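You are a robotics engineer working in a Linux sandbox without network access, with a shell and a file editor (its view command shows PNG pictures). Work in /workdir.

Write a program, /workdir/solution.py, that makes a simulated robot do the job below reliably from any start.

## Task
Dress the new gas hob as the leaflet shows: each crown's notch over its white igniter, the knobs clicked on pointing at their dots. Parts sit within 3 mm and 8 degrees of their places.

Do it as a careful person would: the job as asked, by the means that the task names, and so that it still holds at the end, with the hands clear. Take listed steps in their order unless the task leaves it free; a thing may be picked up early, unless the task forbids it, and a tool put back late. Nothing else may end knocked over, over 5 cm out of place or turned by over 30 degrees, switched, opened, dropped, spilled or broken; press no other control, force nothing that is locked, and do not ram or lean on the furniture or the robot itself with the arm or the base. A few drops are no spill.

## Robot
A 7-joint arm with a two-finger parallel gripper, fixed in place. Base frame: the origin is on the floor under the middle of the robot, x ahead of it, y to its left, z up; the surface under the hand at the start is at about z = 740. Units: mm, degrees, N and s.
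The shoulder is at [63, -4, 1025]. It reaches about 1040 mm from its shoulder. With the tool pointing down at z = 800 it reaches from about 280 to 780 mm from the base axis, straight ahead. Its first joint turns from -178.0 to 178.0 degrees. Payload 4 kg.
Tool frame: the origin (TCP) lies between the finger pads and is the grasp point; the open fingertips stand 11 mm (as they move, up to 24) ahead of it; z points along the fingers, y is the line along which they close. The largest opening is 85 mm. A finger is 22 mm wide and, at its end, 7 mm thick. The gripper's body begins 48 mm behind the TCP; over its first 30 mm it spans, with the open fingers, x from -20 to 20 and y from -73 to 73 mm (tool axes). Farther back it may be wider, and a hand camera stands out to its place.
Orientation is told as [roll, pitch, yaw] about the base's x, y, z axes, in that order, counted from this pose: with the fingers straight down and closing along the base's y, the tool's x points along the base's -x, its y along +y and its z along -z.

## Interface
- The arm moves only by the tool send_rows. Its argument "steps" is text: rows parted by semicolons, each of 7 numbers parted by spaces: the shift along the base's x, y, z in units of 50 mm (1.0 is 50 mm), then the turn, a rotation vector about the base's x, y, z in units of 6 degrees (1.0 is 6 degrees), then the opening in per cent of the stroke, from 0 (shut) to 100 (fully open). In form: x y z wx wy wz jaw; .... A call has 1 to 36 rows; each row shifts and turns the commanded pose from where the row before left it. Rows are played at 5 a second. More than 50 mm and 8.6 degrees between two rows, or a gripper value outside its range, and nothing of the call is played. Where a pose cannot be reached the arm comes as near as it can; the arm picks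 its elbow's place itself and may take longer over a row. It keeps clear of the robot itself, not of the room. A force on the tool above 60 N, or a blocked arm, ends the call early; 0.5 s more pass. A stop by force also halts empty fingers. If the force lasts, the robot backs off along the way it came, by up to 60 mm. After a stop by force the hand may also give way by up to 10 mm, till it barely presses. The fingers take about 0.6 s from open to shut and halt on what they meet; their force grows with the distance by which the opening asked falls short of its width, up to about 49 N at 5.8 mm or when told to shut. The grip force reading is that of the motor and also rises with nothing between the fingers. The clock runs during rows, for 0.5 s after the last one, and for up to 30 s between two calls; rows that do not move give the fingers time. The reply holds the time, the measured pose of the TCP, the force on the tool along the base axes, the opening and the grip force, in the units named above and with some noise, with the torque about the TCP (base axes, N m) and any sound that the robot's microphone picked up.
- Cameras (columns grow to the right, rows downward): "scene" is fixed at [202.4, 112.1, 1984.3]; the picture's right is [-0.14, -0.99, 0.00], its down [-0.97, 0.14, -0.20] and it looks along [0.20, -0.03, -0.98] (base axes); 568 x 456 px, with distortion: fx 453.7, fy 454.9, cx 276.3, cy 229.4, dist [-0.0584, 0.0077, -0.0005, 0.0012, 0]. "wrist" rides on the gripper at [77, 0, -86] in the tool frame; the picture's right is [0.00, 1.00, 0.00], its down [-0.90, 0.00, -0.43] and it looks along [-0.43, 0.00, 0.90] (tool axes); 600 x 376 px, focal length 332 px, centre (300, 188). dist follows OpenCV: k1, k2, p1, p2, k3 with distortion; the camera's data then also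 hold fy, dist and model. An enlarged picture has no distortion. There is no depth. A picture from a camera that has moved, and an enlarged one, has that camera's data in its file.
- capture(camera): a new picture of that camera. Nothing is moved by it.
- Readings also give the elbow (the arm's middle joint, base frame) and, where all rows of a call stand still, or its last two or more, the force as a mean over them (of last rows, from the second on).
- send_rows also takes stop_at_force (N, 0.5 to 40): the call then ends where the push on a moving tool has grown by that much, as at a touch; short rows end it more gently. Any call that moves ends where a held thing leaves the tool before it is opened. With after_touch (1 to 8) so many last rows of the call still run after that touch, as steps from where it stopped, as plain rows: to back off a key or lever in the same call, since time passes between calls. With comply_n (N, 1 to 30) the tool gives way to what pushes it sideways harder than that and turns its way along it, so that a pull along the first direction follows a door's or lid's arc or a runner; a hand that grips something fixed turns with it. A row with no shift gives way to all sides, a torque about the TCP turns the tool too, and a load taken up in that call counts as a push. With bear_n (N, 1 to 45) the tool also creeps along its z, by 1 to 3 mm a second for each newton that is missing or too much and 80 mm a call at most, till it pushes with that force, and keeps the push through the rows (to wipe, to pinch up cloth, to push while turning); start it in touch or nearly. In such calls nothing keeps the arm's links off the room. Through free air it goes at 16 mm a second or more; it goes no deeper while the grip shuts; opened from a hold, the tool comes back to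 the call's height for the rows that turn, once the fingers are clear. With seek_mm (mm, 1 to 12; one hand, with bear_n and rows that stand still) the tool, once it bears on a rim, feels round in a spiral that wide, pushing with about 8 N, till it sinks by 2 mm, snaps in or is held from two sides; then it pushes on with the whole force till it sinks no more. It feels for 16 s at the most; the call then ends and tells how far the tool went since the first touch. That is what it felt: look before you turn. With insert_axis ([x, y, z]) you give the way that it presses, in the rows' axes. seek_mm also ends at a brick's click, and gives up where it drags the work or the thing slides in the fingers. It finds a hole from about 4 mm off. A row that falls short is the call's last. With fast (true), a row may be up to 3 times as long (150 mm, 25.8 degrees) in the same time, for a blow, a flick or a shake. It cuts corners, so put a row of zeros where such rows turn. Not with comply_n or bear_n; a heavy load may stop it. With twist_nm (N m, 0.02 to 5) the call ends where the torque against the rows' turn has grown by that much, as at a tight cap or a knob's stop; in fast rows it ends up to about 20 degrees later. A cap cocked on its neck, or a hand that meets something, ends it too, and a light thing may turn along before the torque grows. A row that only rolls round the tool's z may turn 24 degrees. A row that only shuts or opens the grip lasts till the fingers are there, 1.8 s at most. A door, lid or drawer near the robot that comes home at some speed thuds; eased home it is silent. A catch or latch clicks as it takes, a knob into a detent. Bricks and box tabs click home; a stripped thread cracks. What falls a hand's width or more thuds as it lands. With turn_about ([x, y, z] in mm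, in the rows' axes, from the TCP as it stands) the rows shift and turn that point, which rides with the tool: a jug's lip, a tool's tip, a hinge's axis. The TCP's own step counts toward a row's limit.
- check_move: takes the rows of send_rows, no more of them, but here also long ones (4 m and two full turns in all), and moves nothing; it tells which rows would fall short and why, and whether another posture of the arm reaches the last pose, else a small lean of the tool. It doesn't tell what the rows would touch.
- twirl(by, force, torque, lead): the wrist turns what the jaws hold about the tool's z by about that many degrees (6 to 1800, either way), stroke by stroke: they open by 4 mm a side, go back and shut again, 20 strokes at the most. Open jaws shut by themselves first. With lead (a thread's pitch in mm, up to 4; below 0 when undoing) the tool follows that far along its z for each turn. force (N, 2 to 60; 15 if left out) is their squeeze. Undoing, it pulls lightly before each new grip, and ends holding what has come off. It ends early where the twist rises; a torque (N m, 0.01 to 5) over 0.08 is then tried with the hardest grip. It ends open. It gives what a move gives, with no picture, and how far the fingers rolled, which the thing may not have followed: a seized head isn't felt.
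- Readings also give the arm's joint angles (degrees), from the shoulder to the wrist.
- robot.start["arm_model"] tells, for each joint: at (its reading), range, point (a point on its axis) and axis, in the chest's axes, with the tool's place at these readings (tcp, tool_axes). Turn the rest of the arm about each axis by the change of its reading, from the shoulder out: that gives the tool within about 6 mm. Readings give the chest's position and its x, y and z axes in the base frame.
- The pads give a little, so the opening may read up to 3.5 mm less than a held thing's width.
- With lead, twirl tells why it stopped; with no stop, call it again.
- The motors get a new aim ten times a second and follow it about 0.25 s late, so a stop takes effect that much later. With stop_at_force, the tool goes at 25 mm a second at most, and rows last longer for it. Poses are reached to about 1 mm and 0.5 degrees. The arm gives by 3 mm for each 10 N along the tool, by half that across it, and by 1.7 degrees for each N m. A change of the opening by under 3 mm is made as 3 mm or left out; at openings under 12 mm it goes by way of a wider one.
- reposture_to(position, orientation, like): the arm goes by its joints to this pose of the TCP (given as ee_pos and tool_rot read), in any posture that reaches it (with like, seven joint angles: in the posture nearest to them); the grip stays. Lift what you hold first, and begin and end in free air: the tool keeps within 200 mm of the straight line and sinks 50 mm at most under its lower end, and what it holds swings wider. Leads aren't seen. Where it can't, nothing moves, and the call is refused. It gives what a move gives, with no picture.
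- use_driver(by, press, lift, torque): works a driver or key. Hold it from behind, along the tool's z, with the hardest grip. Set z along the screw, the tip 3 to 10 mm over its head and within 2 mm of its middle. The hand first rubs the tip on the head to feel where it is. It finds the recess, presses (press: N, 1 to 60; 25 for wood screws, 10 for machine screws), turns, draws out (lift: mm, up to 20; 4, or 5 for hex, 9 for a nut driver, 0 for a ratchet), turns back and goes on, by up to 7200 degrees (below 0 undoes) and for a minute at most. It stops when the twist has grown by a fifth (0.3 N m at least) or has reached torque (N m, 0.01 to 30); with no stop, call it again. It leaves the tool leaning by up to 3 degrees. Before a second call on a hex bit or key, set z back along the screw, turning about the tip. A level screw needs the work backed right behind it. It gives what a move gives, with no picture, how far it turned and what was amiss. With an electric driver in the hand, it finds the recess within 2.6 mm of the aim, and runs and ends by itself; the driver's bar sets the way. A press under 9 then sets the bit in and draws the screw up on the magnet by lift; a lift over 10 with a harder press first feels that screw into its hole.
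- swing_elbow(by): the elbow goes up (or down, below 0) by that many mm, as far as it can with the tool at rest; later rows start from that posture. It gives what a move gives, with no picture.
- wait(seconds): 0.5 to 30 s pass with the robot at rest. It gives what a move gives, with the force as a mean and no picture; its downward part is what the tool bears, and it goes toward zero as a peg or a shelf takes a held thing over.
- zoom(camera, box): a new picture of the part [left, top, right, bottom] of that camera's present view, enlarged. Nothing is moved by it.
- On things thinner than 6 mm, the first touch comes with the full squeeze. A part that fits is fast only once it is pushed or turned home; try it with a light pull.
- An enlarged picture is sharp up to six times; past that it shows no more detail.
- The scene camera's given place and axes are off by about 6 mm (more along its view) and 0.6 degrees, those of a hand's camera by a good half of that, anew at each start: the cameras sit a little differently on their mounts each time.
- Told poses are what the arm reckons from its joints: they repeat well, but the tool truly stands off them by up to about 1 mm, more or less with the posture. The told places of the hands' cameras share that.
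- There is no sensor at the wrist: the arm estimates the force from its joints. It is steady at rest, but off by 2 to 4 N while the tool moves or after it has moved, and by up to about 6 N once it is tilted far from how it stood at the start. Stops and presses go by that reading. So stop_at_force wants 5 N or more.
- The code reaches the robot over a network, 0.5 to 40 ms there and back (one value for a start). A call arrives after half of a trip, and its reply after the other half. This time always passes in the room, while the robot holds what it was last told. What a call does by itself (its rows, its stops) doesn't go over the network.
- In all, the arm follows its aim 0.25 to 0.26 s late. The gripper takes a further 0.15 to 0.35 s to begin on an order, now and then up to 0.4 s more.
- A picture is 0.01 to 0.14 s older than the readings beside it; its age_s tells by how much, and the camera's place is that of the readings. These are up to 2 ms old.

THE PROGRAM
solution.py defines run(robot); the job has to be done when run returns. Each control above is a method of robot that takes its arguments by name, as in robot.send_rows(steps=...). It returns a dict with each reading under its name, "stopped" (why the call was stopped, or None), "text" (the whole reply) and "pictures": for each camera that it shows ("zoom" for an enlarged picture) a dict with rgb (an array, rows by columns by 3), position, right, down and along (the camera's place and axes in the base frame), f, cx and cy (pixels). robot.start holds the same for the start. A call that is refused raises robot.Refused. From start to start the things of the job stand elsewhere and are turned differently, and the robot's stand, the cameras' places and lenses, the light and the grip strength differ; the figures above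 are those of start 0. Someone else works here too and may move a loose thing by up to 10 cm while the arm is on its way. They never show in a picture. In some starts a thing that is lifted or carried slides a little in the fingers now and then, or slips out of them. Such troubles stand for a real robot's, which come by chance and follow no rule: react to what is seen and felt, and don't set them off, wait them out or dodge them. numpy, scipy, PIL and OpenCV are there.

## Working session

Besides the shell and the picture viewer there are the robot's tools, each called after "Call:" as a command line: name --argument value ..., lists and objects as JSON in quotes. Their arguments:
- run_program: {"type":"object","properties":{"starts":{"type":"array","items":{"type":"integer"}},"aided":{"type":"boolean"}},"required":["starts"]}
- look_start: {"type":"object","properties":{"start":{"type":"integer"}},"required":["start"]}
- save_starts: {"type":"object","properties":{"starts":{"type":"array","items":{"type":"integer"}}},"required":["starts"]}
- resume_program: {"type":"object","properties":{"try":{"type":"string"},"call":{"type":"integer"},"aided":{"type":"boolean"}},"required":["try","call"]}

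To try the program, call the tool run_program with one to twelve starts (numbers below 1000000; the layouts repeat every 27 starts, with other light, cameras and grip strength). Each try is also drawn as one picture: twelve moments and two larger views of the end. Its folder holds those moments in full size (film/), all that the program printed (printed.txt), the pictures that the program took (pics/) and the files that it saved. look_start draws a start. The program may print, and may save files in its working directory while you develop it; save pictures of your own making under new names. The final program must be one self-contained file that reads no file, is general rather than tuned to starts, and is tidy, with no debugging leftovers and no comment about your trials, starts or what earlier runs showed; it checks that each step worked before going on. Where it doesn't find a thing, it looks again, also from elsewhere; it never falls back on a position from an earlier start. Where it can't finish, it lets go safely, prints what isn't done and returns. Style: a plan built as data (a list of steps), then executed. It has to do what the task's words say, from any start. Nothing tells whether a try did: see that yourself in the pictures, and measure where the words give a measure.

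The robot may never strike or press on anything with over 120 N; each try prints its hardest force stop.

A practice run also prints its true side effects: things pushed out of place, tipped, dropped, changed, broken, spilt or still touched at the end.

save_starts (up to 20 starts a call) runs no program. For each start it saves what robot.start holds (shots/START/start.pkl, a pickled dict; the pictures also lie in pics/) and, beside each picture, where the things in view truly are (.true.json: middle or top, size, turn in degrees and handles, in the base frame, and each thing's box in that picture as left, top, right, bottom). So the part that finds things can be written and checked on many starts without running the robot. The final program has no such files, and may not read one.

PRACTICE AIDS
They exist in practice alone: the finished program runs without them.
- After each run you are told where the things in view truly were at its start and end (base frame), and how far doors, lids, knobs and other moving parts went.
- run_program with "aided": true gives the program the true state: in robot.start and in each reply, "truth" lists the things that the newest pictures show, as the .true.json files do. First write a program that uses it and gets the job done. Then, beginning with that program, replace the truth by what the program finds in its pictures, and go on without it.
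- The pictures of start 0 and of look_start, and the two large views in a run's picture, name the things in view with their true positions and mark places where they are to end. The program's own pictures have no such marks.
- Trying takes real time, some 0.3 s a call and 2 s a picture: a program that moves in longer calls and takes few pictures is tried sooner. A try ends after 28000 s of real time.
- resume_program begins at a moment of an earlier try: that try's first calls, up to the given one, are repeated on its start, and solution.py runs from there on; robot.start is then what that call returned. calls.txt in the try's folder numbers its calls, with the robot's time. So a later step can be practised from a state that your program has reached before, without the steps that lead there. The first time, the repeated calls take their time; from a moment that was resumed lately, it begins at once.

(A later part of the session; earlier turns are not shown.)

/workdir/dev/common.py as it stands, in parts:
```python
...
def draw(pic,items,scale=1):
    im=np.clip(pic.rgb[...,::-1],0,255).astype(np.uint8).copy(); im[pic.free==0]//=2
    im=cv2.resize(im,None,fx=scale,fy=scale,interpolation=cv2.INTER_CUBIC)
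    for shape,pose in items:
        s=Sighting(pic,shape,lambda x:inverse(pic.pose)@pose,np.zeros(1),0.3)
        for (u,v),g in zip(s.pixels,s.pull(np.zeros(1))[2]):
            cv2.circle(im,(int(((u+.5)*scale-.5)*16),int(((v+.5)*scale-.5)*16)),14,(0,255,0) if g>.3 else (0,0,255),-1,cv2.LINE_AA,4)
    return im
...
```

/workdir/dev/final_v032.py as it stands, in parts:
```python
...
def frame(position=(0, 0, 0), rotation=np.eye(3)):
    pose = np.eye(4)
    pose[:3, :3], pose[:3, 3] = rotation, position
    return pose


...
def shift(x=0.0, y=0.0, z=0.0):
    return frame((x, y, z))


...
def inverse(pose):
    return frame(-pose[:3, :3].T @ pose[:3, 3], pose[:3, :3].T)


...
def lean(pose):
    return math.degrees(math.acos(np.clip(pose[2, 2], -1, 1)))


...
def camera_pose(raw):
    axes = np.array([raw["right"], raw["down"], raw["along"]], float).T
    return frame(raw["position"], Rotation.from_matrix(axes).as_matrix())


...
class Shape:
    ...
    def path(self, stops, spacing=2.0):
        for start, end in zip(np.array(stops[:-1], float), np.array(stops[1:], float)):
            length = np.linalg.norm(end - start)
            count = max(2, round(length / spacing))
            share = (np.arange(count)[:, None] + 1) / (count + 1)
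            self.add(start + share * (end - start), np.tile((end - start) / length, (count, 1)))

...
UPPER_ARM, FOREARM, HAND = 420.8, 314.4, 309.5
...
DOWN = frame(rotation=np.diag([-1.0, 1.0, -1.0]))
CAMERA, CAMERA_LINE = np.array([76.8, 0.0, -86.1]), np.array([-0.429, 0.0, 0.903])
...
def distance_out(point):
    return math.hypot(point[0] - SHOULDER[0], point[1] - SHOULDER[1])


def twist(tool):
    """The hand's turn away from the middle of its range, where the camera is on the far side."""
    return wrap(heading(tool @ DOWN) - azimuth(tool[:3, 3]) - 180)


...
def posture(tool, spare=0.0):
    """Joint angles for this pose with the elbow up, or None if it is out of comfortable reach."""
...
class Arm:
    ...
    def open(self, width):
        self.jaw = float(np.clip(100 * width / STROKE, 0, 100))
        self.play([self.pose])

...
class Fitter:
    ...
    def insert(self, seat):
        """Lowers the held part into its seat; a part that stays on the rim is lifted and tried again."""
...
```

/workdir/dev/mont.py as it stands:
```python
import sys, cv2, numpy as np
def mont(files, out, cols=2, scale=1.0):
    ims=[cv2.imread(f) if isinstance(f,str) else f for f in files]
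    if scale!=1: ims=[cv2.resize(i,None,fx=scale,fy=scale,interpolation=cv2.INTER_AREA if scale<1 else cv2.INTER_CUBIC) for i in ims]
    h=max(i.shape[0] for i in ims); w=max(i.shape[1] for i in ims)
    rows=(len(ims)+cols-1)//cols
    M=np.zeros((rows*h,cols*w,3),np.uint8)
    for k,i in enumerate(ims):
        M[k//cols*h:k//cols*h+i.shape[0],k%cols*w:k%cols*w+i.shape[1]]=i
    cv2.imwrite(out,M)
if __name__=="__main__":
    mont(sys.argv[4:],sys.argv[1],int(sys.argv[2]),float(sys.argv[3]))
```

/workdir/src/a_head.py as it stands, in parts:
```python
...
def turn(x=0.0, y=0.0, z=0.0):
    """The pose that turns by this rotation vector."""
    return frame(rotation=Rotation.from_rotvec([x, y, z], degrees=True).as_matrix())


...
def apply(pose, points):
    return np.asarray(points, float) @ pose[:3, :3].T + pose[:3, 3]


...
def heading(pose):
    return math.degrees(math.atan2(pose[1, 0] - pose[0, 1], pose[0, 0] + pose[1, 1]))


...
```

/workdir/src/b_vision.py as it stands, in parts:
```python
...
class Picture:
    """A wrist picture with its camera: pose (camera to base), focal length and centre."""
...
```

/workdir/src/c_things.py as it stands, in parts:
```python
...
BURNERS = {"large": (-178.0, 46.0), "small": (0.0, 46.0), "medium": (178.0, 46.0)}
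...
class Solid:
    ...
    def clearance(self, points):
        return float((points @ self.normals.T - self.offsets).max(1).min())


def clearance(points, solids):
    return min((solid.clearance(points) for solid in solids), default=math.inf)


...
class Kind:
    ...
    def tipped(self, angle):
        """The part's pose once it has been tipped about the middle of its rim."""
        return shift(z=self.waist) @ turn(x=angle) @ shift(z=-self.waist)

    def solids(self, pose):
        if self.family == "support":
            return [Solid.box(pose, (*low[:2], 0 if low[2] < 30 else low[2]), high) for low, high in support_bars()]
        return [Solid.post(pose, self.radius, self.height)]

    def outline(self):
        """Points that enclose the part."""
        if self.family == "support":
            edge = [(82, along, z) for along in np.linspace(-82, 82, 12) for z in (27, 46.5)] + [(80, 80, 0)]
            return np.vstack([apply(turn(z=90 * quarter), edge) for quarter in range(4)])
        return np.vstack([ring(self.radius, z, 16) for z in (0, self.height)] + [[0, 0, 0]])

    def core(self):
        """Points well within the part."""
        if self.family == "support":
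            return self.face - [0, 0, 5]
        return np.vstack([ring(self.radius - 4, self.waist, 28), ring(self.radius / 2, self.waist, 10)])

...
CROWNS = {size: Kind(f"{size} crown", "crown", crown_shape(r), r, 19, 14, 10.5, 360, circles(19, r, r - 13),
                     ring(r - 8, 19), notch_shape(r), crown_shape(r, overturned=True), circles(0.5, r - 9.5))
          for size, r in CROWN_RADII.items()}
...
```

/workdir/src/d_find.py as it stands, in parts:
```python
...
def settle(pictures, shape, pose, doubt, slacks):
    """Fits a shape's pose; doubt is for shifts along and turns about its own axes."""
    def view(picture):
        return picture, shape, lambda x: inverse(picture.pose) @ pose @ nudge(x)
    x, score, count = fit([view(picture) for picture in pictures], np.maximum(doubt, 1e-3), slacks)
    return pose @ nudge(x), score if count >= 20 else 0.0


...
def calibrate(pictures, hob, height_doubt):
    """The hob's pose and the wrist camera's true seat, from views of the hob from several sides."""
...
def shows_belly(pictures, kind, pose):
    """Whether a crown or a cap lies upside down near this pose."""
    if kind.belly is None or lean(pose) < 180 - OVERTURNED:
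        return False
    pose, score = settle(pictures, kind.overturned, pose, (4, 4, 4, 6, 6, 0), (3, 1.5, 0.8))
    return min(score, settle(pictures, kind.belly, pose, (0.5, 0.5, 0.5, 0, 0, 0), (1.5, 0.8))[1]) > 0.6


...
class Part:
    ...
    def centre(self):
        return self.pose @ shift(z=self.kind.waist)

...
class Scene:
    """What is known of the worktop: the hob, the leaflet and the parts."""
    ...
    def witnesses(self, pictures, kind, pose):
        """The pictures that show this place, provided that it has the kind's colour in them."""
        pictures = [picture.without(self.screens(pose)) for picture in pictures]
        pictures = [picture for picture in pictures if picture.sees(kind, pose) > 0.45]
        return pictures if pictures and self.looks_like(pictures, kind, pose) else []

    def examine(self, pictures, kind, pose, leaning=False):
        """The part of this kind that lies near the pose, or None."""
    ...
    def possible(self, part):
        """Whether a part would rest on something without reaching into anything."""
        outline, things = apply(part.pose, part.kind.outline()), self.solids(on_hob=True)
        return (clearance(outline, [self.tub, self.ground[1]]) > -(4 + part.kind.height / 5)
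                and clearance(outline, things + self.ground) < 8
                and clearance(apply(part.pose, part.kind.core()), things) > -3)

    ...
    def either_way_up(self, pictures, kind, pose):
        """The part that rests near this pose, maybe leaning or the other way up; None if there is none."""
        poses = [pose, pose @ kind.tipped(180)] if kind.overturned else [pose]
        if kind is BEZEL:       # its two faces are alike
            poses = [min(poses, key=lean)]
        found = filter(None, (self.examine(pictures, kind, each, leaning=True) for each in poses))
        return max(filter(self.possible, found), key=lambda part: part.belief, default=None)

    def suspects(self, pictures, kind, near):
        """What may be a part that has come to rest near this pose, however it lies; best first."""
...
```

Call:
run_program --starts '[1081]'

```text
start 1081: the program ran to its end; ended at 638 s after 445 calls; force stops 0; side effects: none; picture: runs/034_start1081/film.png
truly, at the start (base frame, mm): large burner crown middle [568.0, 142.0, 749.0], turned 44.0 degrees; small burner crown middle [679.0, 142.0, 749.0], turned -57.0 degrees; medium burner crown middle [505.0, 67.0, 749.0], turned -55.0 degrees; large burner cap middle [628.0, -99.0, 747.0], turned -97.0 degrees; small burner cap middle [545.0, -4.0, 747.0], turned -102.0 degrees; medium burner cap middle [698.0, -31.0, 747.0], turned -48.0 degrees; brass knob bezel middle [486.0, 549.0, 744.0], turned -44.0 degrees; brass knob bezel middle [520.0, 439.0, 744.0], turned -48.0 degrees; brass knob bezel middle [584.0, 403.0, 744.0], turned -29.0 degrees; pan support middle [19.0, 667.0, 763.0], turned -47.0 degrees; pan support middle [155.0, 804.0, 763.0], turned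 -45.0 degrees; pan support middle [387.0, 728.0, 763.0], turned 91.0 degrees; hob knob middle [669.0, 323.0, 752.0], turned 153.0 degrees; hob knob middle [779.0, 247.0, 752.0], turned -89.0 degrees; hob knob middle [755.0, 173.0, 752.0], turned -144.0 degrees; gas hob middle [326.0, 368.0, 772.0], turned -45.0 degrees
truly, at the end (base frame, mm): large burner crown middle [232.0, 527.0, 794.0], turned -46.0 degrees; medium burner crown middle [485.0, 275.0, 794.0], turned -46.0 degrees; large burner cap middle [232.0, 528.0, 805.0], turned -7.0 degrees; small burner cap middle [358.0, 400.0, 805.0], turned -57.0 degrees; medium burner cap middle [484.0, 275.0, 805.0], turned -2.0 degrees; brass knob bezel middle [315.0, 238.0, 788.0], turned -73.0 degrees; brass knob bezel middle [255.0, 297.0, 788.0], turned -34.0 degrees; brass knob bezel middle [194.0, 357.0, 788.0], turned 15.0 degrees; pan support middle [233.0, 527.0, 807.0], turned -135.0 degrees; pan support middle [484.0, 275.0, 807.0], turned -135.0 degrees; pan support middle [358.0, 400.0, 807.0], turned 45.0 degrees; hob knob middle [255.0, 297.0, 805.0], turned -44.0 degrees; hob knob middle [315.0, 237.0, 805.0], turned -45.0 degrees; hob knob middle [194.0, 357.0, 805.0], turned -45.0 degrees; gas hob middle [326.0, 368.0, 772.0], turned -45.0 degrees
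the large cap wasn't between the fingers; trying again
The hob is dressed.
```

```bash
cd /workdir; md5sum solution.py dev/final_v032.py; ls runs | tail -4; ls runs/033_start1081/film; python3 - <<'E'
import json,glob,sys
sys.path.insert(0,'dev')
import numpy as np
from final_v032 import *
for f in sorted(glob.glob('runs/033_start1081/pics/*wrist.json'))[-20:]:
    c=camera_pose(json.load(open(f)))
    m=frame(CAMERA,np.array([[0,1,0],[-.903,0,-.429],[-.429,0,.903]]).T)
    t=c@inverse(m)
    print(f.split('/')[-1],t[:3,3].round(),'twist',round(twist(t)),'lean',round(lean(t@DOWN)),'out',round(distance_out(t[:3,3])),None if posture(t) is None else np.round(posture(t)).tolist())
E
cat > solution.py <<'E'
def run(robot):
    s = robot.start
    for k in ('clock', 'ee_pos', 'tool_rot', 'joint angles', 'elbow', 'force', 'stopped', 'text'):
        print(k, s.get(k))
E
```

```text
e1ca2729e7c1c6ade079eab7e3609717  solution.py
044a17923d8fe800317df7082204c71b  dev/final_v032.py
033_start4411
033_start5521
033_start6631
034_start1081
00_0s.png
01_29s.png
02_62s.png
03_87s.png
04_113s.png
05_143s.png
06_181s.png
07_263s.png
08_384s.png
09_518s.png
10_645s.png
11_764s.png
246_wrist.json [525. 241. 934.] twist -85 lean 10 out 524 [33.0, 34.0, 0.0, 81.0, 11.0, 66.0, -95.0]
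249_wrist.json [527. 245. 935.] twist 0 lean 10 out 528 [28.0, 28.0, 0.0, 91.0, 0.0, 50.0, -0.0]
253_wrist.json [523. 246. 934.] twist 85 lean 10 out 524 [22.0, 34.0, 0.0, 81.0, -11.0, 65.0, 95.0]
256_wrist.json [338. 375. 908.] twist 0 lean 25 out 467 [53.0, 18.0, 0.0, 121.0, -1.0, 16.0, 1.0]
259_wrist.json [456. 256. 895.] twist 0 lean 24 out 472 [33.0, 20.0, 0.0, 121.0, 0.0, 15.0, -0.0]
263_wrist.json [499. 228. 996.] twist 0 lean 25 out 495 [28.0, 13.0, 0.0, 107.0, 0.0, 35.0, -0.0]
275_wrist.json [420. 132. 996.] twist -81 lean 10 out 384 [28.0, 13.0, 0.0, 102.0, 11.0, 65.0, -94.0]
277_wrist.json [430. 163. 995.] twist 0 lean 10 out 404 [24.0, 10.0, 0.0, 107.0, 0.0, 54.0, 0.0]
280_wrist.json [401. 176. 996.] twist 81 lean 10 out 384 [19.0, 13.0, 0.0, 102.0, -11.0, 65.0, 94.0]
284_wrist.json [408. 152. 923.] twist -85 lean 10 out 380 [32.0, 19.0, 0.0, 110.0, 12.0, 52.0, -100.0]
287_wrist.json [411. 155. 924.] twist 0 lean 10 out 383 [24.0, 13.0, 0.0, 118.0, -0.0, 39.0, 1.0]
291_wrist.json [407. 157. 923.] twist 85 lean 10 out 381 [16.0, 18.0, 0.0, 110.0, -12.0, 52.0, 100.0]
294_wrist.json [456. 256. 896.] twist 0 lean 25 out 472 [33.0, 20.0, 0.0, 121.0, -0.0, 14.0, 0.0]
298_wrist.json [379. 141. 991.] twist 0 lean 25 out 349 [24.0, -6.0, 0.0, 129.0, -0.0, 32.0, 1.0]
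305_wrist.json [378. 140. 990.] twist 0 lean 25 out 348 [23.0, -6.0, 0.0, 130.0, -1.0, 32.0, 1.0]
312_wrist.json [379. 142. 990.] twist 0 lean 25 out 349 [24.0, -6.0, 0.0, 130.0, 0.0, 31.0, -0.0]
318_wrist.json [378. 140. 990.] twist 0 lean 25 out 348 [24.0, -6.0, 0.0, 130.0, 1.0, 32.0, -0.0]
325_wrist.json [378. 141. 990.] twist 0 lean 25 out 348 [24.0, -6.0, 0.0, 129.0, 1.0, 32.0, -1.0]
332_wrist.json [379. 140. 990.] twist 0 lean 25 out 348 [24.0, -6.0, 0.0, 129.0, 0.0, 32.0, 0.0]
338_wrist.json [378. 141. 990.] twist 0 lean 25 out 348 [24.0, -6.0, 0.0, 130.0, -0.0, 31.0, 0.0]
```

Call:
resume_program --try "033_start1081" --call 261

```text
start 1081: the program ran to its end; ended at 612 s after 0 calls; force stops 0; side effects: none; picture: runs/035_start1081/film.png
truly, at the start (base frame, mm): large burner crown middle [568.0, 142.0, 749.0], turned 44.0 degrees; small burner crown middle [679.0, 142.0, 749.0], turned -57.0 degrees; medium burner crown middle [505.0, 67.0, 749.0], turned -55.0 degrees; large burner cap middle [628.0, -99.0, 747.0], turned -97.0 degrees; small burner cap middle [545.0, -4.0, 747.0], turned -102.0 degrees; medium burner cap middle [698.0, -31.0, 747.0], turned -48.0 degrees; brass knob bezel middle [486.0, 549.0, 744.0], turned -44.0 degrees; brass knob bezel middle [520.0, 439.0, 744.0], turned -48.0 degrees; brass knob bezel middle [584.0, 403.0, 744.0], turned -29.0 degrees; pan support middle [19.0, 667.0, 763.0], turned -47.0 degrees; pan support middle [155.0, 804.0, 763.0], turned -45.0 degrees; pan support middle [387.0, 728.0, 763.0], turned 91.0 degrees; hob knob middle [669.0, 323.0, 752.0], turned 153.0 degrees; hob knob middle [779.0, 247.0, 752.0], turned -89.0 degrees; hob knob middle [755.0, 173.0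, 752.0], turned -144.0 degrees; gas hob middle [326.0, 368.0, 772.0], turned -45.0 degrees
truly, at the end (base frame, mm): large burner crown middle [232.0, 528.0, 794.0], turned -45.0 degrees; medium burner crown middle [484.0, 276.0, 794.0], turned -45.0 degrees; large burner cap middle [232.0, 528.0, 805.0], turned -16.0 degrees; small burner cap middle [358.0, 401.0, 805.0], turned -57.0 degrees; medium burner cap middle [408.0, 155.0, 791.0], turned 134.0 degrees; brass knob bezel middle [486.0, 549.0, 744.0], turned -44.0 degrees; brass knob bezel middle [520.0, 439.0, 744.0], turned -48.0 degrees; brass knob bezel middle [584.0, 403.0, 744.0], turned -29.0 degrees; pan support middle [19.0, 667.0, 763.0], turned -47.0 degrees; pan support middle [155.0, 804.0, 763.0], turned -45.0 degrees; pan support middle [387.0, 728.0, 763.0], turned 91.0 degrees; hob knob middle [669.0, 323.0, 752.0], turned 153.0 degrees; hob knob middle [779.0, 247.0, 752.0], turned -89.0 degrees; hob knob middle [755.0, 173.0, 752.0], turned -144.0 degrees; gas hob middle [326.0, 368.0, 772.0], turned -45.0 degrees
clock 612.4
ee_pos [397.9, 157.9, 931.6]
tool_rot [0.2, 69.8, 160.3]
joint angles [110.6, 48.7, 50.0, 142.1, 83.6, 34.9, -174.5]
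elbow [-45.1, 302.0, 1299.0]
force [0.7, -5.9, 3.5]
stopped None
text clock: 612.4
ee_pos: [397.9, 157.9, 931.6]
tool_rot: [0.2, 69.8, 160.3]
force: [0.7, -5.9, 3.5]
moment: [0.37, 0.29, 0.69]
grip_width: 69.1
finger_force: 0.0
joint angles: [110.6, 48.7, 50.0, 142.1, 83.6, 34.9, -174.5]
elbow: [-45.1, 302.0, 1299.0]
out of reach, approached as far as the arm can: row 17 (row 17: the arm would meet the robot's body; short by 24.0 mm and 0.0 degrees)
joints allow a turn about the tool's z of: [0.0, -350.0]
chest position: [-0.0, 0.1, 1024.8]
chest axes: [[1.0, 0.0, 0.0], [0.0, 1.0, 0.0], [0.0, 0.0, 1.0]]
```

```bash
cd /workdir; cp dev/final_v032.py solution.py; cd dev; python3 - <<'E'
from common import *
d='../runs/033_start1081/'
fs=sorted(glob.glob(d+'pics/*zoom.png'))[-9:]
print([f.split('/')[-1] for f in fs])
ims=[cv2.imread(f) for f in fs[1:4]+fs[-5:-2]]+[cv2.resize(cv2.imread(d+'film/'+f),(600,376)) for f in ('09_518s.png','10_645s.png')]+[cv2.imread(d+'pics/298_wrist.png')]
ims=[cv2.resize(i,(500,313)) for i in ims]
cv2.imwrite('a.png',np.vstack([np.hstack(ims[i:i+3]) for i in (0,3,6)]))
t=frame([397.9,157.9,931.6],Rotation.from_euler('xyz',[0.2,69.8,160.3],degrees=True).as_matrix())@DOWN
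print(t.round(2)); print(posture(t), t[:3,3]-HAND*t[:3,2], twist(t))
for dz in (-140,-75): print(posture(shift(z=dz)@t))
E
cd ..; sed -n '/^class Scene/,$p' src/d_find.py
```

```text
['247_zoom.png', '250_zoom.png', '254_zoom.png', '257_zoom.png', '260_zoom.png', '285_zoom.png', '288_zoom.png', '292_zoom.png', '295_zoom.png']
[[  0.33  -0.34   0.88 397.9 ]
 [ -0.12  -0.94  -0.32 157.9 ]
 [  0.94   0.    -0.35 931.6 ]
 [  0.     0.     0.     1.  ]]
[75.83882680645856, 38.81699496823403, 0.0, 140.98115450921821, 84.17421884455439, 69.8204876693237, -179.712446088684] [ 124.8   256.83 1038.47] -44.88611299186098
[75.83882680645856, 67.24913526818375, 0.0, 135.81702182654547, 92.98839241453622, 69.23463286806768, 155.43436642452906]
[75.83882680645856, 54.75391714808447, 0.0, 139.7574024595794, 89.72170442506435, 69.03187048958158, 164.58836207420643]
class Scene:
    """What is known of the worktop: the hob, the leaflet and the parts."""

    def __init__(self, hob, pictures):
        self.hob, self.parts = hob, []
        self.move_hob(hob)
        self.leaflet = find_leaflet(pictures, self.table)
        band = apply(self.table, [(x, y, 0) for x in range(-440, 441, 20) for y in (215, 245, 275)])
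        self.tone = [typical(values) for values in np.hstack([tones(picture, band) for picture in pictures])]

    def move_hob(self, hob):
        """Takes the hob, and what stands on it, to be at this pose."""
        for part in self.parts:
            if self.over_hob(part.pose):
                part.pose = hob @ inverse(self.hob) @ part.pose
        self.hob, self.table = hob, hob @ shift(z=-PLATE_HEIGHT)
        self.body, self.tub = (Solid.box(hob, (*-half, -PLATE_HEIGHT), (*half, 0))
                               for half in (PLATE_HALF, PLATE_HALF - OVERHANG))
        self.ground = [self.body, Solid(self.table, [(0, 0, 1)], [0])]

    def solids(self, without=None, on_hob=False):
        """What the hand has to keep off; the hob's body is left out for work on its plate."""
        solids = hob_fittings(self.hob) + [Solid.post(shift(*SHOULDER[:2]), 70, SHOULDER[2] + 60)]
        solids += [] if on_hob else [self.body]
        solids += [] if self.leaflet is None else [leaflet_solid(self.leaflet)]
        return solids + [solid for part in self.parts if part is not without for solid in part.kind.solids(part.pose)]

    def over_hob(self, pose):
        """Whether this place is within the hob's outline, the space under the plate's rim excepted."""
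        place = (inverse(self.hob) @ pose)[:3, 3]
        return bool((abs(place[:2]) < PLATE_HALF - (OVERHANG + 3) * (place[2] < -6)).all())

    def on_burner(self, pose):
        return any(math.dist((inverse(self.hob) @ pose)[:2, 3], at) < 15 for at in BURNERS.values())

    def level_under(self, pose):
        return (self.hob if self.over_hob(pose) else self.table)[2, 3]

    def lies_flat(self, pose):
        return lean(pose) < 4 and abs(pose[2, 3] - self.level_under(pose)) < 3

    def known(self, kind):
        """The likeliest parts of this kind, no more than there are."""
        parts = [part for part in self.parts if part.kind is kind]
        return sorted(parts, key=lambda part: (not part.fitted, -part.belief))[:kind.count]

    def lacks(self, kind):
        return len(self.known(kind)) < kind.count

    def loose(self, kind):
        return [part for part in self.known(kind) if not part.fitted]

    def forget(self, part):
        """Strikes a part off, and with it the doubtful finds that would stand in for it."""
        kept = [other for other in self.known(part.kind) if other is not part]
        self.parts = [other for other in self.parts if other.kind is not part.kind or other in kept]

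    def screens(self, pose):
        """The corners of the large things that may hide a part at this pose."""
        half, depth, height = LEAFLET
        if self.leaflet is not None:
            gable = ((-4, 0), (depth, height + 6), (2 * depth, 0))
            yield apply(self.leaflet, [(x, y, z) for x in (-half - 6, half + 6) for y, z in gable])
        if not self.over_hob(pose) and pose[2, 3] < self.hob[2, 3]:
            yield apply(self.hob, corners((*-PLATE_HALF, 0), (*PLATE_HALF, 0)))

    def looks_like(self, pictures, kind, pose):
        """Whether the colour at this pose suits the kind; of an overturned part, only its warmth counts."""
        overturned = lean(pose) > OVERTURNED
        points = kind.core() if overturned else kind.face
        light, warmth = map(typical, np.hstack([tones(picture, apply(pose, points)) for picture in pictures]))
        if overturned:
            return kind is BEZEL or warmth < self.tone[1] - 0.1
        return COLOURS[kind.family](light - self.tone[0], warmth - self.tone[1])

    def on_worktop(self, pictures, kind, pose):
        """Whether the hob or the table's wood surrounds this place."""
        around = [shift(*point) @ pose for point in ring(min(kind.radius + 12, 60), 0)]
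        points = np.array([place[:3, 3] for place in around if not self.over_hob(place)]).reshape(-1, 3)
        warmth = np.hstack([tones(picture, points)[1] for picture in pictures])
        return self.over_hob(pose) or (warmth > self.tone[1] - 0.2).sum() > 0.5 * np.isfinite(warmth).sum()

    def witnesses(self, pictures, kind, pose):
        """The pictures that show this place, provided that it has the kind's colour in them."""
        pictures = [picture.without(self.screens(pose)) for picture in pictures]
        pictures = [picture for picture in pictures if picture.sees(kind, pose) > 0.45]
        return pictures if pictures and self.looks_like(pictures, kind, pose) else []

    def examine(self, pictures, kind, pose, leaning=False):
        """The part of this kind that lies near the pose, or None."""
        pictures = self.witnesses(pictures, kind, pose)
        if not pictures:
            return None
        overturned = lean(pose) > OVERTURNED
        doubt = (4, 4, 4 * leaning, 6 * leaning, 6 * leaning, 3 * (kind is SUPPORT))
        pose, belief = settle(pictures, kind.overturned if overturned else kind.shape, pose, doubt, (3, 1.5, 0.8))
        if belief < (0.55 if kind is SUPPORT else 0.42):
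            return None
        if overturned:
            belief = belief + 0.3 if shows_belly(pictures, kind, pose) else 0.7 * belief
        elif kind.mark:
            pose, evidence = mark_heading(pictures, kind, pose)
            belief = belief + 0.3 if evidence > 0.3 else 0
        return Part(kind, pose, belief) if belief and self.on_worktop(pictures, kind, pose) else None

    def guesses(self, picture, kind, level):
        """Poses at which something with this kind's outline seems to stand on the table or the hob."""
        z, large = kind.pattern.points[0, 2], kind is SUPPORT
        top = TopView(picture, level[2, 3] + z, 3 if large else 1.6)
        for pose in top.spot(kind.pattern, 0.2, 8, range(0, 90, 3) if large else (0,)):
            pose = pose @ shift(z=-z)
            if self.over_hob(pose) == (level is self.hob) and (large or not self.on_burner(pose)):
                yield pose

    def scan(self, pictures, on_hob=()):
        """Brings the parts that lie flat up to date; the kinds in on_hob are also sought on the hob's plate."""
        earlier = [part for part in self.parts if not part.fitted and self.lies_flat(part.pose)]
        found = [self.examine(pictures, part.kind, part.pose) for part in earlier if self.over_hob(part.pose)]
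        for kind, level in [(kind, self.table) for kind in KINDS] + [(kind, self.hob) for kind in on_hob]:
            if sum(part.fitted for part in self.known(kind)) == kind.count:
                continue
            tried = []
            for picture in pictures:
                for pose in self.guesses(picture, kind, level):
                    if all(apart(pose, other) > 5 for other in tried):
                        tried.append(pose)
            found += [self.examine(pictures, kind, pose) for pose in tried]
        found = list(filter(None, found))
        self.parts = [part for part in self.parts if part not in earlier]
        for part in earlier:
            part.belief *= 0.5 if any(picture.sees(part.kind, part.pose) > 0.45 for picture in pictures) else 1
        for part in sorted(found + earlier, key=lambda part: -part.belief):
            if part.belief > 0.15 and not any(part.overlaps(other) for other in self.parts):
                self.parts.append(part)
        return [part for part in found if part in self.parts]

    def possible(self, part):
        """Whether a part would rest on something without reaching into anything."""
        outline, things = apply(part.pose, part.kind.outline()), self.solids(on_hob=True)
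        return (clearance(outline, [self.tub, self.ground[1]]) > -(4 + part.kind.height / 5)
                and clearance(outline, things + self.ground) < 8
                and clearance(apply(part.pose, part.kind.core()), things) > -3)

    def tucked_under(self, part):
        """Whether a part reaches under the rim of the hob's plate."""
        outline = apply(part.pose, part.kind.outline())
        low = outline[outline[:, 2] < self.hob[2, 3] - 12]
        return part.kind is not SUPPORT and len(low) > 0 and self.body.clearance(low) < -0.5

    def either_way_up(self, pictures, kind, pose):
        """The part that rests near this pose, maybe leaning or the other way up; None if there is none."""
        poses = [pose, pose @ kind.tipped(180)] if kind.overturned else [pose]
        if kind is BEZEL:       # its two faces are alike
            poses = [min(poses, key=lean)]
        found = filter(None, (self.examine(pictures, kind, each, leaning=True) for each in poses))
        return max(filter(self.possible, found), key=lambda part: part.belief, default=None)

    def suspects(self, pictures, kind, near):
        """What may be a part that has come to rest near this pose, however it lies; best first."""
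        found = []
        for overturned in (False, True) if kind.overturned else (False,):
            poses = leaning_guesses(pictures, kind, near, self.table[2, 3], overturned)[:1500]
            guesses = filter(self.possible, (Part(kind, pose) for pose in poses))
            for guess in distinct((each for each in guesses if self.witnesses(pictures, kind, each.pose)), 30, 6):
                found.append(self.either_way_up(pictures, kind, guess.pose))
        return distinct(sorted(filter(None, found), key=lambda part: -part.belief), 3, 12)

    def add(self, part):
        if self.lies_flat(part.pose):
            part.pose = shift(*part.pose[:2, 3], self.level_under(part.pose)) @ turn(z=heading(part.pose))
        self.parts.append(part)
```

View /workdir/dev/a.png

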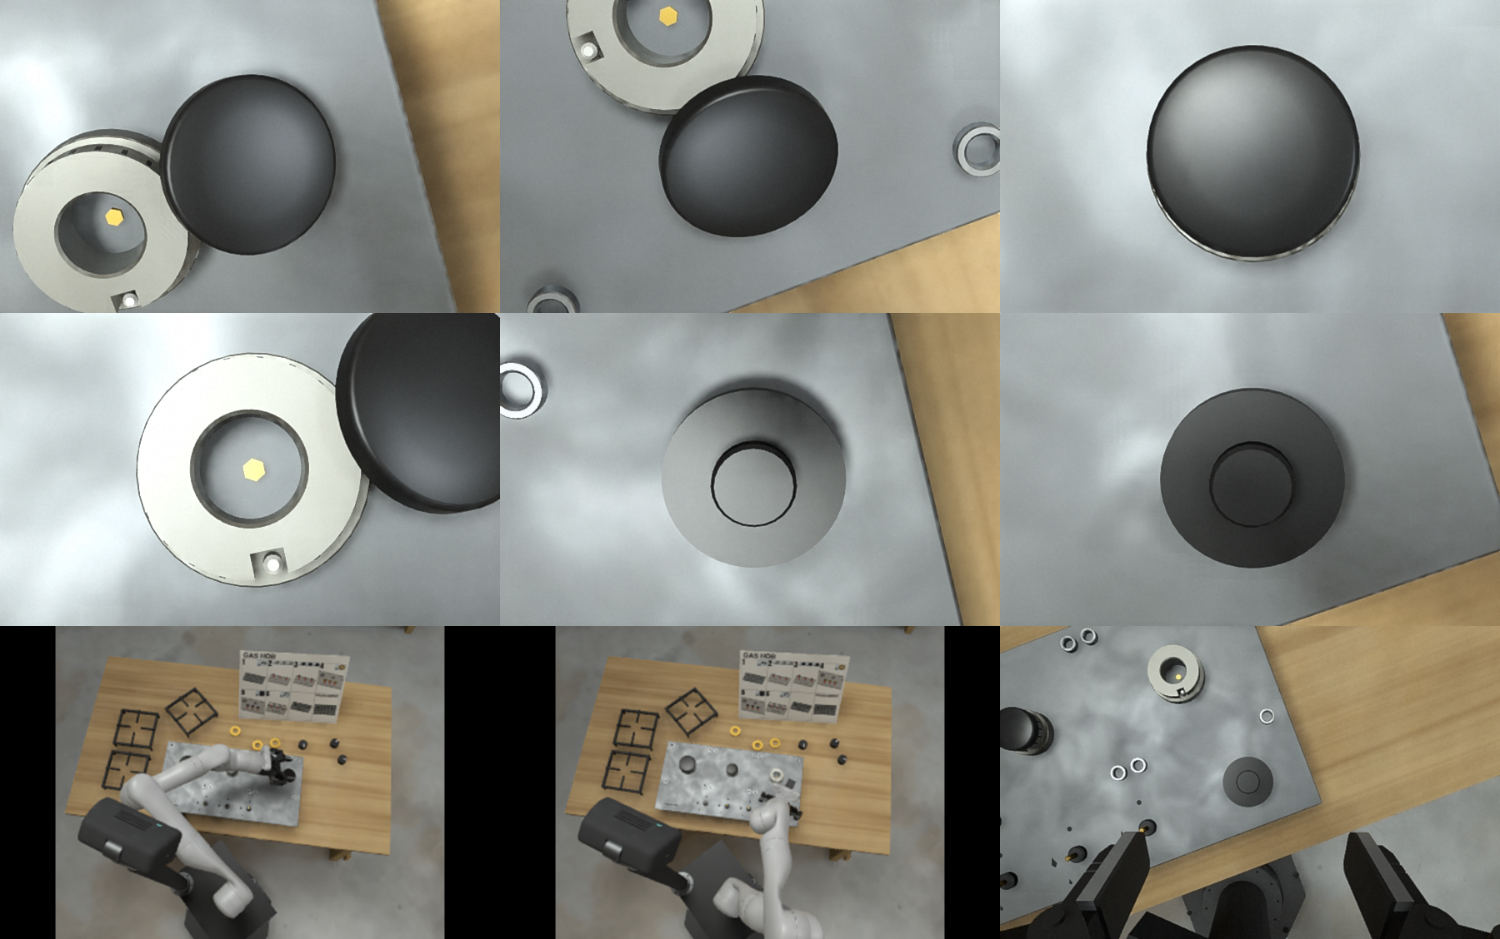

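```bash
cd /workdir/dev; sed -n 1,30p common.py; sed -n '/^class Kind/,$p' ../src/c_things.py; sed -n '/^def leaning_guesses/,/^class Scene/p' ../src/d_find.py; cat > m32.py <<'E'
from common import *
d='../runs/033_start1081/pics/'
MT=frame(CAMERA,np.array([[0,1,0],[-.903,0,-.429],[-.429,0,.903]]).T)
def pic(f,m=np.eye(4)):
    raw=json.load(open(f[:-3]+'json')); raw['rgb']=cv2.imread(f)[...,::-1]
    p=Picture(raw,camera_pose(raw)@inverse(MT),85,m,np.eye(4)); p.tag=f.split('/')[-1][:-4]; return p
W=[pic(f) for f in sorted(glob.glob(d+'*wrist.png'))[1:8]]
hob,m,s=calibrate(W,shift(326,368,784)@turn(z=-45),0.3); print(hob[:3,3],heading(hob),m[:3,3],s)
for p in W: p.pose=p.told@m
sc=Scene(hob,W[1:4])
for size,at in BURNERS.items():
    q=Part(CROWNS[size],hob@shift(*at,1),1); q.fitted=True; sc.parts.append(q)
if __name__=='__main__':
    fs=sorted(glob.glob(d+'*.png')); print([f.split('/')[-1] for f in fs if 232<int(f.split('/')[-1][:3])<265])
E
python3 m32.py
```

```text
import glob, pickle, json, sys
for f in sorted(glob.glob('/workdir/src/*.py')): exec(compile(open(f).read(),f,'exec'))
np.set_printoptions(precision=2,suppress=True,linewidth=200)
from mont import mont
DOWN_=np.diag([-1.,1.,-1.])
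def toolpose(p,rot): return frame(p,Rotation.from_euler('xyz',rot,degrees=True).as_matrix()@DOWN_)
def loadlog(run,mount=np.eye(4),idx=None):
    L=pickle.load(open(sorted(glob.glob(f'/workdir/runs/{run}*/log.pkl'),key=len)[0],'rb'))
    out=[]
    bias=shift(*np.median([apply(toolpose(e['p'],e['rot']),CAMERA)-e['pic']['position'] for e in L],0))
    for e in (L if idx is None else [L[i] for i in idx]):
        if e['pic']['rgb'].ndim<3: e['pic']['rgb']=cv2.imdecode(e['pic']['rgb'],1)
        p=Picture(e['pic'],toolpose(e['p'],e['rot']),e['w'],mount,bias); p.tag=e['tag']; p.e=e; out.append(p)
    return out
def draw(pic,items,scale=1):
    im=np.clip(pic.rgb[...,::-1],0,255).astype(np.uint8).copy(); im[pic.free==0]//=2
    im=cv2.resize(im,None,fx=scale,fy=scale,interpolation=cv2.INTER_CUBIC)
    for shape,pose in items:
        s=Sighting(pic,shape,lambda x:inverse(pic.pose)@pose,np.zeros(1),0.3)
        for (u,v),g in zip(s.pixels,s.pull(np.zeros(1))[2]):
            cv2.circle(im,(int(((u+.5)*scale-.5)*16),int(((v+.5)*scale-.5)*16)),14,(0,255,0) if g>.3 else (0,0,255),-1,cv2.LINE_AA,4)
    return im
def heat(views,rr,zz,at=(0,0)):
    """edge response of circles (r,z); views: (pic,pose)"""
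    H=np.zeros((len(zz),len(rr)))
    a=np.linspace(0,2*np.pi,90,endpoint=False)
    for pic,pose in views:
        gx=cv2.Sobel(pic.log,cv2.CV_32F,1,0)/4; gy=cv2.Sobel(pic.log,cv2.CV_32F,0,1)/4
        for i,z in enumerate(zz):
            P=np.stack([at[0]+rr[:,None]*np.cos(a),at[1]+rr[:,None]*np.sin(a),np.full((len(rr),90),z)],-1)
class Kind:
    name: str
    family: str
    shape: Shape
    radius: float
    height: float
    waist: float            # the height of the middle of its rim
    hold_above: float       # the fingertips stay above this height of the part
    period: float           # the turn after which it looks the same; 0 if it is round
    pattern: Shape          # the edges of its top, by which it is spotted
    face: np.ndarray        # points of its top that show its colour
    mark: Shape = None      # the edges of its notch or pointer
    overturned: Shape = None    # its edges when it lies on its side or its top
    belly: Shape = None     # edges that show only when it is upside down
    count: int = 1

    @property
    def width(self):
        """Its width between the fingers; a pan support is held by a prong."""
        return 7.0 if self.family == "support" else 2 * self.radius

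    def tipped(self, angle):
        """The part's pose once it has been tipped about the middle of its rim."""
        return shift(z=self.waist) @ turn(x=angle) @ shift(z=-self.waist)

    def solids(self, pose):
        if self.family == "support":
            return [Solid.box(pose, (*low[:2], 0 if low[2] < 30 else low[2]), high) for low, high in support_bars()]
        return [Solid.post(pose, self.radius, self.height)]

    def outline(self):
        """Points that enclose the part."""
        if self.family == "support":
            edge = [(82, along, z) for along in np.linspace(-82, 82, 12) for z in (27, 46.5)] + [(80, 80, 0)]
            return np.vstack([apply(turn(z=90 * quarter), edge) for quarter in range(4)])
        return np.vstack([ring(self.radius, z, 16) for z in (0, self.height)] + [[0, 0, 0]])

    def core(self):
        """Points well within the part."""
        if self.family == "support":
            return self.face - [0, 0, 5]
        return np.vstack([ring(self.radius - 4, self.waist, 28), ring(self.radius / 2, self.waist, 10)])

    def lumps(self):
        """Groups of points whose outlines together cover the part in a picture."""
        if self.family == "support":
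            return [corners(low - 2, high + 2) for low, high in support_bars()]
        return [np.vstack([ring(self.radius + 1.5, z, 24) for z in (self.hold_above - 2, self.height + 1)])]


def ring(radius, z, count=36):
    angle = np.arange(count) * 2 * np.pi / count
    return np.c_[radius * np.cos(angle), radius * np.sin(angle), np.full(count, z)]


def circles(z, *radii):
    pattern = Shape()
    for radius in radii:
        pattern.circle(radius, z)
    return pattern


def square_frame():
    pattern = Shape()
    for half in (72, 82):
        pattern.path([(half, half, 35), (-half, half, 35), (-half, -half, 35), (half, -half, 35), (half, half, 35)], 4)
    return pattern


CROWNS = {size: Kind(f"{size} crown", "crown", crown_shape(r), r, 19, 14, 10.5, 360, circles(19, r, r - 13),
                     ring(r - 8, 19), notch_shape(r), crown_shape(r, overturned=True), circles(0.5, r - 9.5))
          for size, r in CROWN_RADII.items()}
CAPS = {size: Kind(f"{size} cap", "cap", cap_shape(r + 0.85), r + 1, 15, 9.7, 6.5, 0, circles(11, r + 1),
                   ring(r - 3, 14), overturned=cap_shape(r + 0.85), belly=circles(0, r - 15))
        for size, r in CROWN_RADII.items()}
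BEZEL = Kind("bezel", "bezel", bezel_shape(), 23, 8, 4, 1.5, 0, circles(7, 23, 10.4), ring(17, 8),
             overturned=bezel_shape(), count=3)
KNOB = Kind("knob", "knob", knob_shape(), 18, 24.5, 12, 9, 360, circles(23, 17.8), ring(13, 24.5),
            pointer_shape(), knob_outline(), count=3)
SUPPORT = Kind("pan support", "support", support_shape(), 116, 46.5, 32, 33.5, 90, square_frame(),
               np.vstack([apply(turn(z=90 * side), [(77, y, 36.5) for y in range(-70, 71, 10)]
                                + [(x, 0, 46.5) for x in range(28, 70, 5)]) for side in range(4)]), count=3)
KINDS = [*CROWNS.values(), *CAPS.values(), BEZEL, KNOB, SUPPORT]
HOB = hob_shape()

# Each family's brightness and warmth, as compared with the table's.
COLOURS = {"crown": lambda light, warmth: light > -0.5 and warmth < -0.1,
           "cap": lambda light, warmth: light < -0.25 and warmth < -0.1,
           "bezel": lambda light, warmth: light + warmth > -0.5,
           "knob": lambda light, warmth: light < 0.1 and warmth < -0.1,
           "support": lambda light, warmth: light < -0.2}
def leaning_guesses(pictures, kind, near, table, overturned):
    """Poses near the given one, at any height and lean, at which all pictures show the kind; best first."""
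    large = kind is SUPPORT
    if overturned:
        shape, pivot = kind.overturned, kind.waist
        leans = {90: 24, 105: 20, 120: 20, 135: 16, 150: 12, 165: 8, 180: 1}    # and in how many directions
    else:
        shape, pivot = kind.pattern, kind.pattern.points[0, 2]
        leans = {0: 1, 6: 8, 12: 12, 19: 12} if large else {0: 1, 11: 8, 22: 12, 33: 16, 45: 16}
    window = near[:2, 3] + np.outer([-1, 1], [TRACE + kind.radius] * 2)
    rays = [picture.pose[:3, 3] - [*near[:2, 3], table + 30] for picture in pictures]
    levels = [[TopView(picture, z, 3 if large else 1.6, window) for picture in pictures]
              for z in table + (5 if overturned else pivot) + np.arange(0, 86, 5)]
    attitudes = [turn(*(tilt * axis)) @ turn(z=heading(near) + yaw) @ shift(z=-pivot)
                 for tilt, count in leans.items() for axis in ring(1, 0, count)
                 for yaw in (range(-20, 21, 4) if large else (0,))]
    guesses = []
    for pose in attitudes:
        edges, flattened = (apply(pose, shape.points), shape.tangents @ pose[:3, :3].T), []
        for ray in rays:
            shown = shape.seen_from(apply(inverse(pose), ray), np.arange(len(shape.points)))
            flattened.append([values[shown] - np.outer(values[shown, 2], ray / ray[2]) for values in edges])
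        for views in levels:
            score = sum(cv2.dilate(view.match(*flat), np.ones((3, 3), np.uint8))
                        for view, flat in zip(views, flattened))
            for row, column in peaks(score, 0.15 * len(views), 3):
                guesses.append((score[row, column], views[0].place(row, column) @ pose))
    return [pose for _, pose in sorted(guesses, key=lambda guess: -guess[0])]


def apart(first, second):
    return float(np.linalg.norm((first - second)[:3, 3]))


@dataclass(eq=False)
class Part:
    kind: Kind
    pose: np.ndarray
    belief: float = 1.0
    fitted: bool = False

    @property
    def centre(self):
        return self.pose @ shift(z=self.kind.waist)

    def overlaps(self, other):
        """Whether the two take up the same place; a pan support has room for fitted parts under it."""
        if (self.fitted or other.fitted) and (self.kind is SUPPORT) != (other.kind is SUPPORT):
            return False
        x, y, z = (self.pose - other.pose)[:3, 3]
        return abs(z) < 25 and math.hypot(x, y) < 0.8 * sum(min(part.kind.radius, 60) for part in (self, other))


def distinct(parts, most, spacing):
    """The first few of the parts that are not at the place of an earlier one."""
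    kept = []
    for part in parts:
        if all(apart(part.centre, other.centre) > spacing for other in kept):
            kept.append(part)
            if len(kept) == most:
                break
    return kept


class Scene:
[324.68 367.32 784.33] -45.00543704750158 [ 2.13 -1.32  2.65] 0.6445057376992627
['237_wrist.png', '239_wrist.png', '242_wrist.png', '246_wrist.png', '247_zoom.png', '249_wrist.png', '250_zoom.png', '253_wrist.png', '254_zoom.png', '256_wrist.png', '257_zoom.png', '259_wrist.png', '260_zoom.png', '263_wrist.png']
```

```bash
cd /workdir/dev; cat > m33.py <<'E'
from m32 import *
import time
wide=[pic(d+f'{n}_wrist.png',m) for n in (237,239,242)]
close=[pic(d+f'{n}_zoom.png',m) for n in (247,250,254)]
k=CAPS['medium']; near=shift(520,240,800); ims=[]
for s in sc.suspects(wide,k,near):
    print('suspect',s.centre[:3,3],lean(s.pose),s.belief)
    for each in (s.pose,s.pose@k.tipped(180)):
        w=sc.witnesses(close,k,each); print(' witnesses',len(w))
        q,b=settle(close,k.overturned if lean(each)>OVERTURNED else k.shape,each,(4,4,4,6,6,0),(3,1.5,.8)); print('  fit',lean(q),b,(q@shift(z=k.waist))[:3,3],'belly',shows_belly(close,k,q), settle(close,k.belly,q,(.5,.5,.5,0,0,0),(1.5,.8))[1])
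        p=sc.examine(close,k,each,leaning=True)
        if p:
            o=apply(p.pose,k.outline()); th=sc.solids(on_hob=True)
            print('  ',lean(p.pose),p.belief,sc.possible(p),clearance(o,[sc.tub,sc.ground[1]]),clearance(o,th+sc.ground),clearance(apply(p.pose,k.core()),th))
        ims+=[draw(c,[(k.shape,q)]) for c in close]
    p=sc.either_way_up(close,k,s.pose); print(p and (lean(p.pose),p.belief))
mont(ims[:6],'a.png',3,0.8)
E
python3 m33.py
```

```text
[324.68 367.32 784.33] -45.00543704750158 [ 2.13 -1.32  2.65] 0.6445057376992627
suspect [522.22 243.84 794.04] 13.072830115473499 0.6446938740595316
 witnesses 3
  fit 22.35575837433904 0.9339629122791216 [523.24 243.75 796.66] belly False 0.05854347988304108
   22.35575837433904 0.9339629122791216 False -7.08512884747779 -7.08512884747779 1.4445084536148443
 witnesses 3
  fit 158.2265530818778 0.9293366752345774 [523.02 243.91 796.18] belly False 0.047963678496098124
   158.2265530818778 0.6505356726642042 True -3.2585770996781775 -3.2585770996781775 0.7378112604194484
(158.2265530818778, 0.6505356726642042)
suspect [522.76 242.42 808.84] 26.928609869869142 0.4628827243820217
 witnesses 3
  fit 14.392068225534798 0.654088399651481 [522.68 243.57 800.32] belly False 0.04926436463129825
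   14.392068225534798 0.654088399651481 True -0.20365150286033895 -3.5262560148334217 -1.0349279811153451
 witnesses 3
  fit 167.80193600273873 0.6923099281142379 [522.49 243.94 798.06] belly False 0.05897685647896984
   167.80193600273873 0.4846169496799665 True 2.7263579753304157 -4.414600939702723 -1.525462204181224
(14.392068225534798, 0.654088399651481)
suspect [531.12 357.53 782.19] 96.19476911764606 0.29867134517336624
 witnesses 0
  fit 96.19476911764606 0.0 [531.12 357.53 782.19] belly False 0.0
 witnesses 0
  fit 83.80523088235395 0.0 [531.12 357.53 782.19] belly False 0.0
None
```

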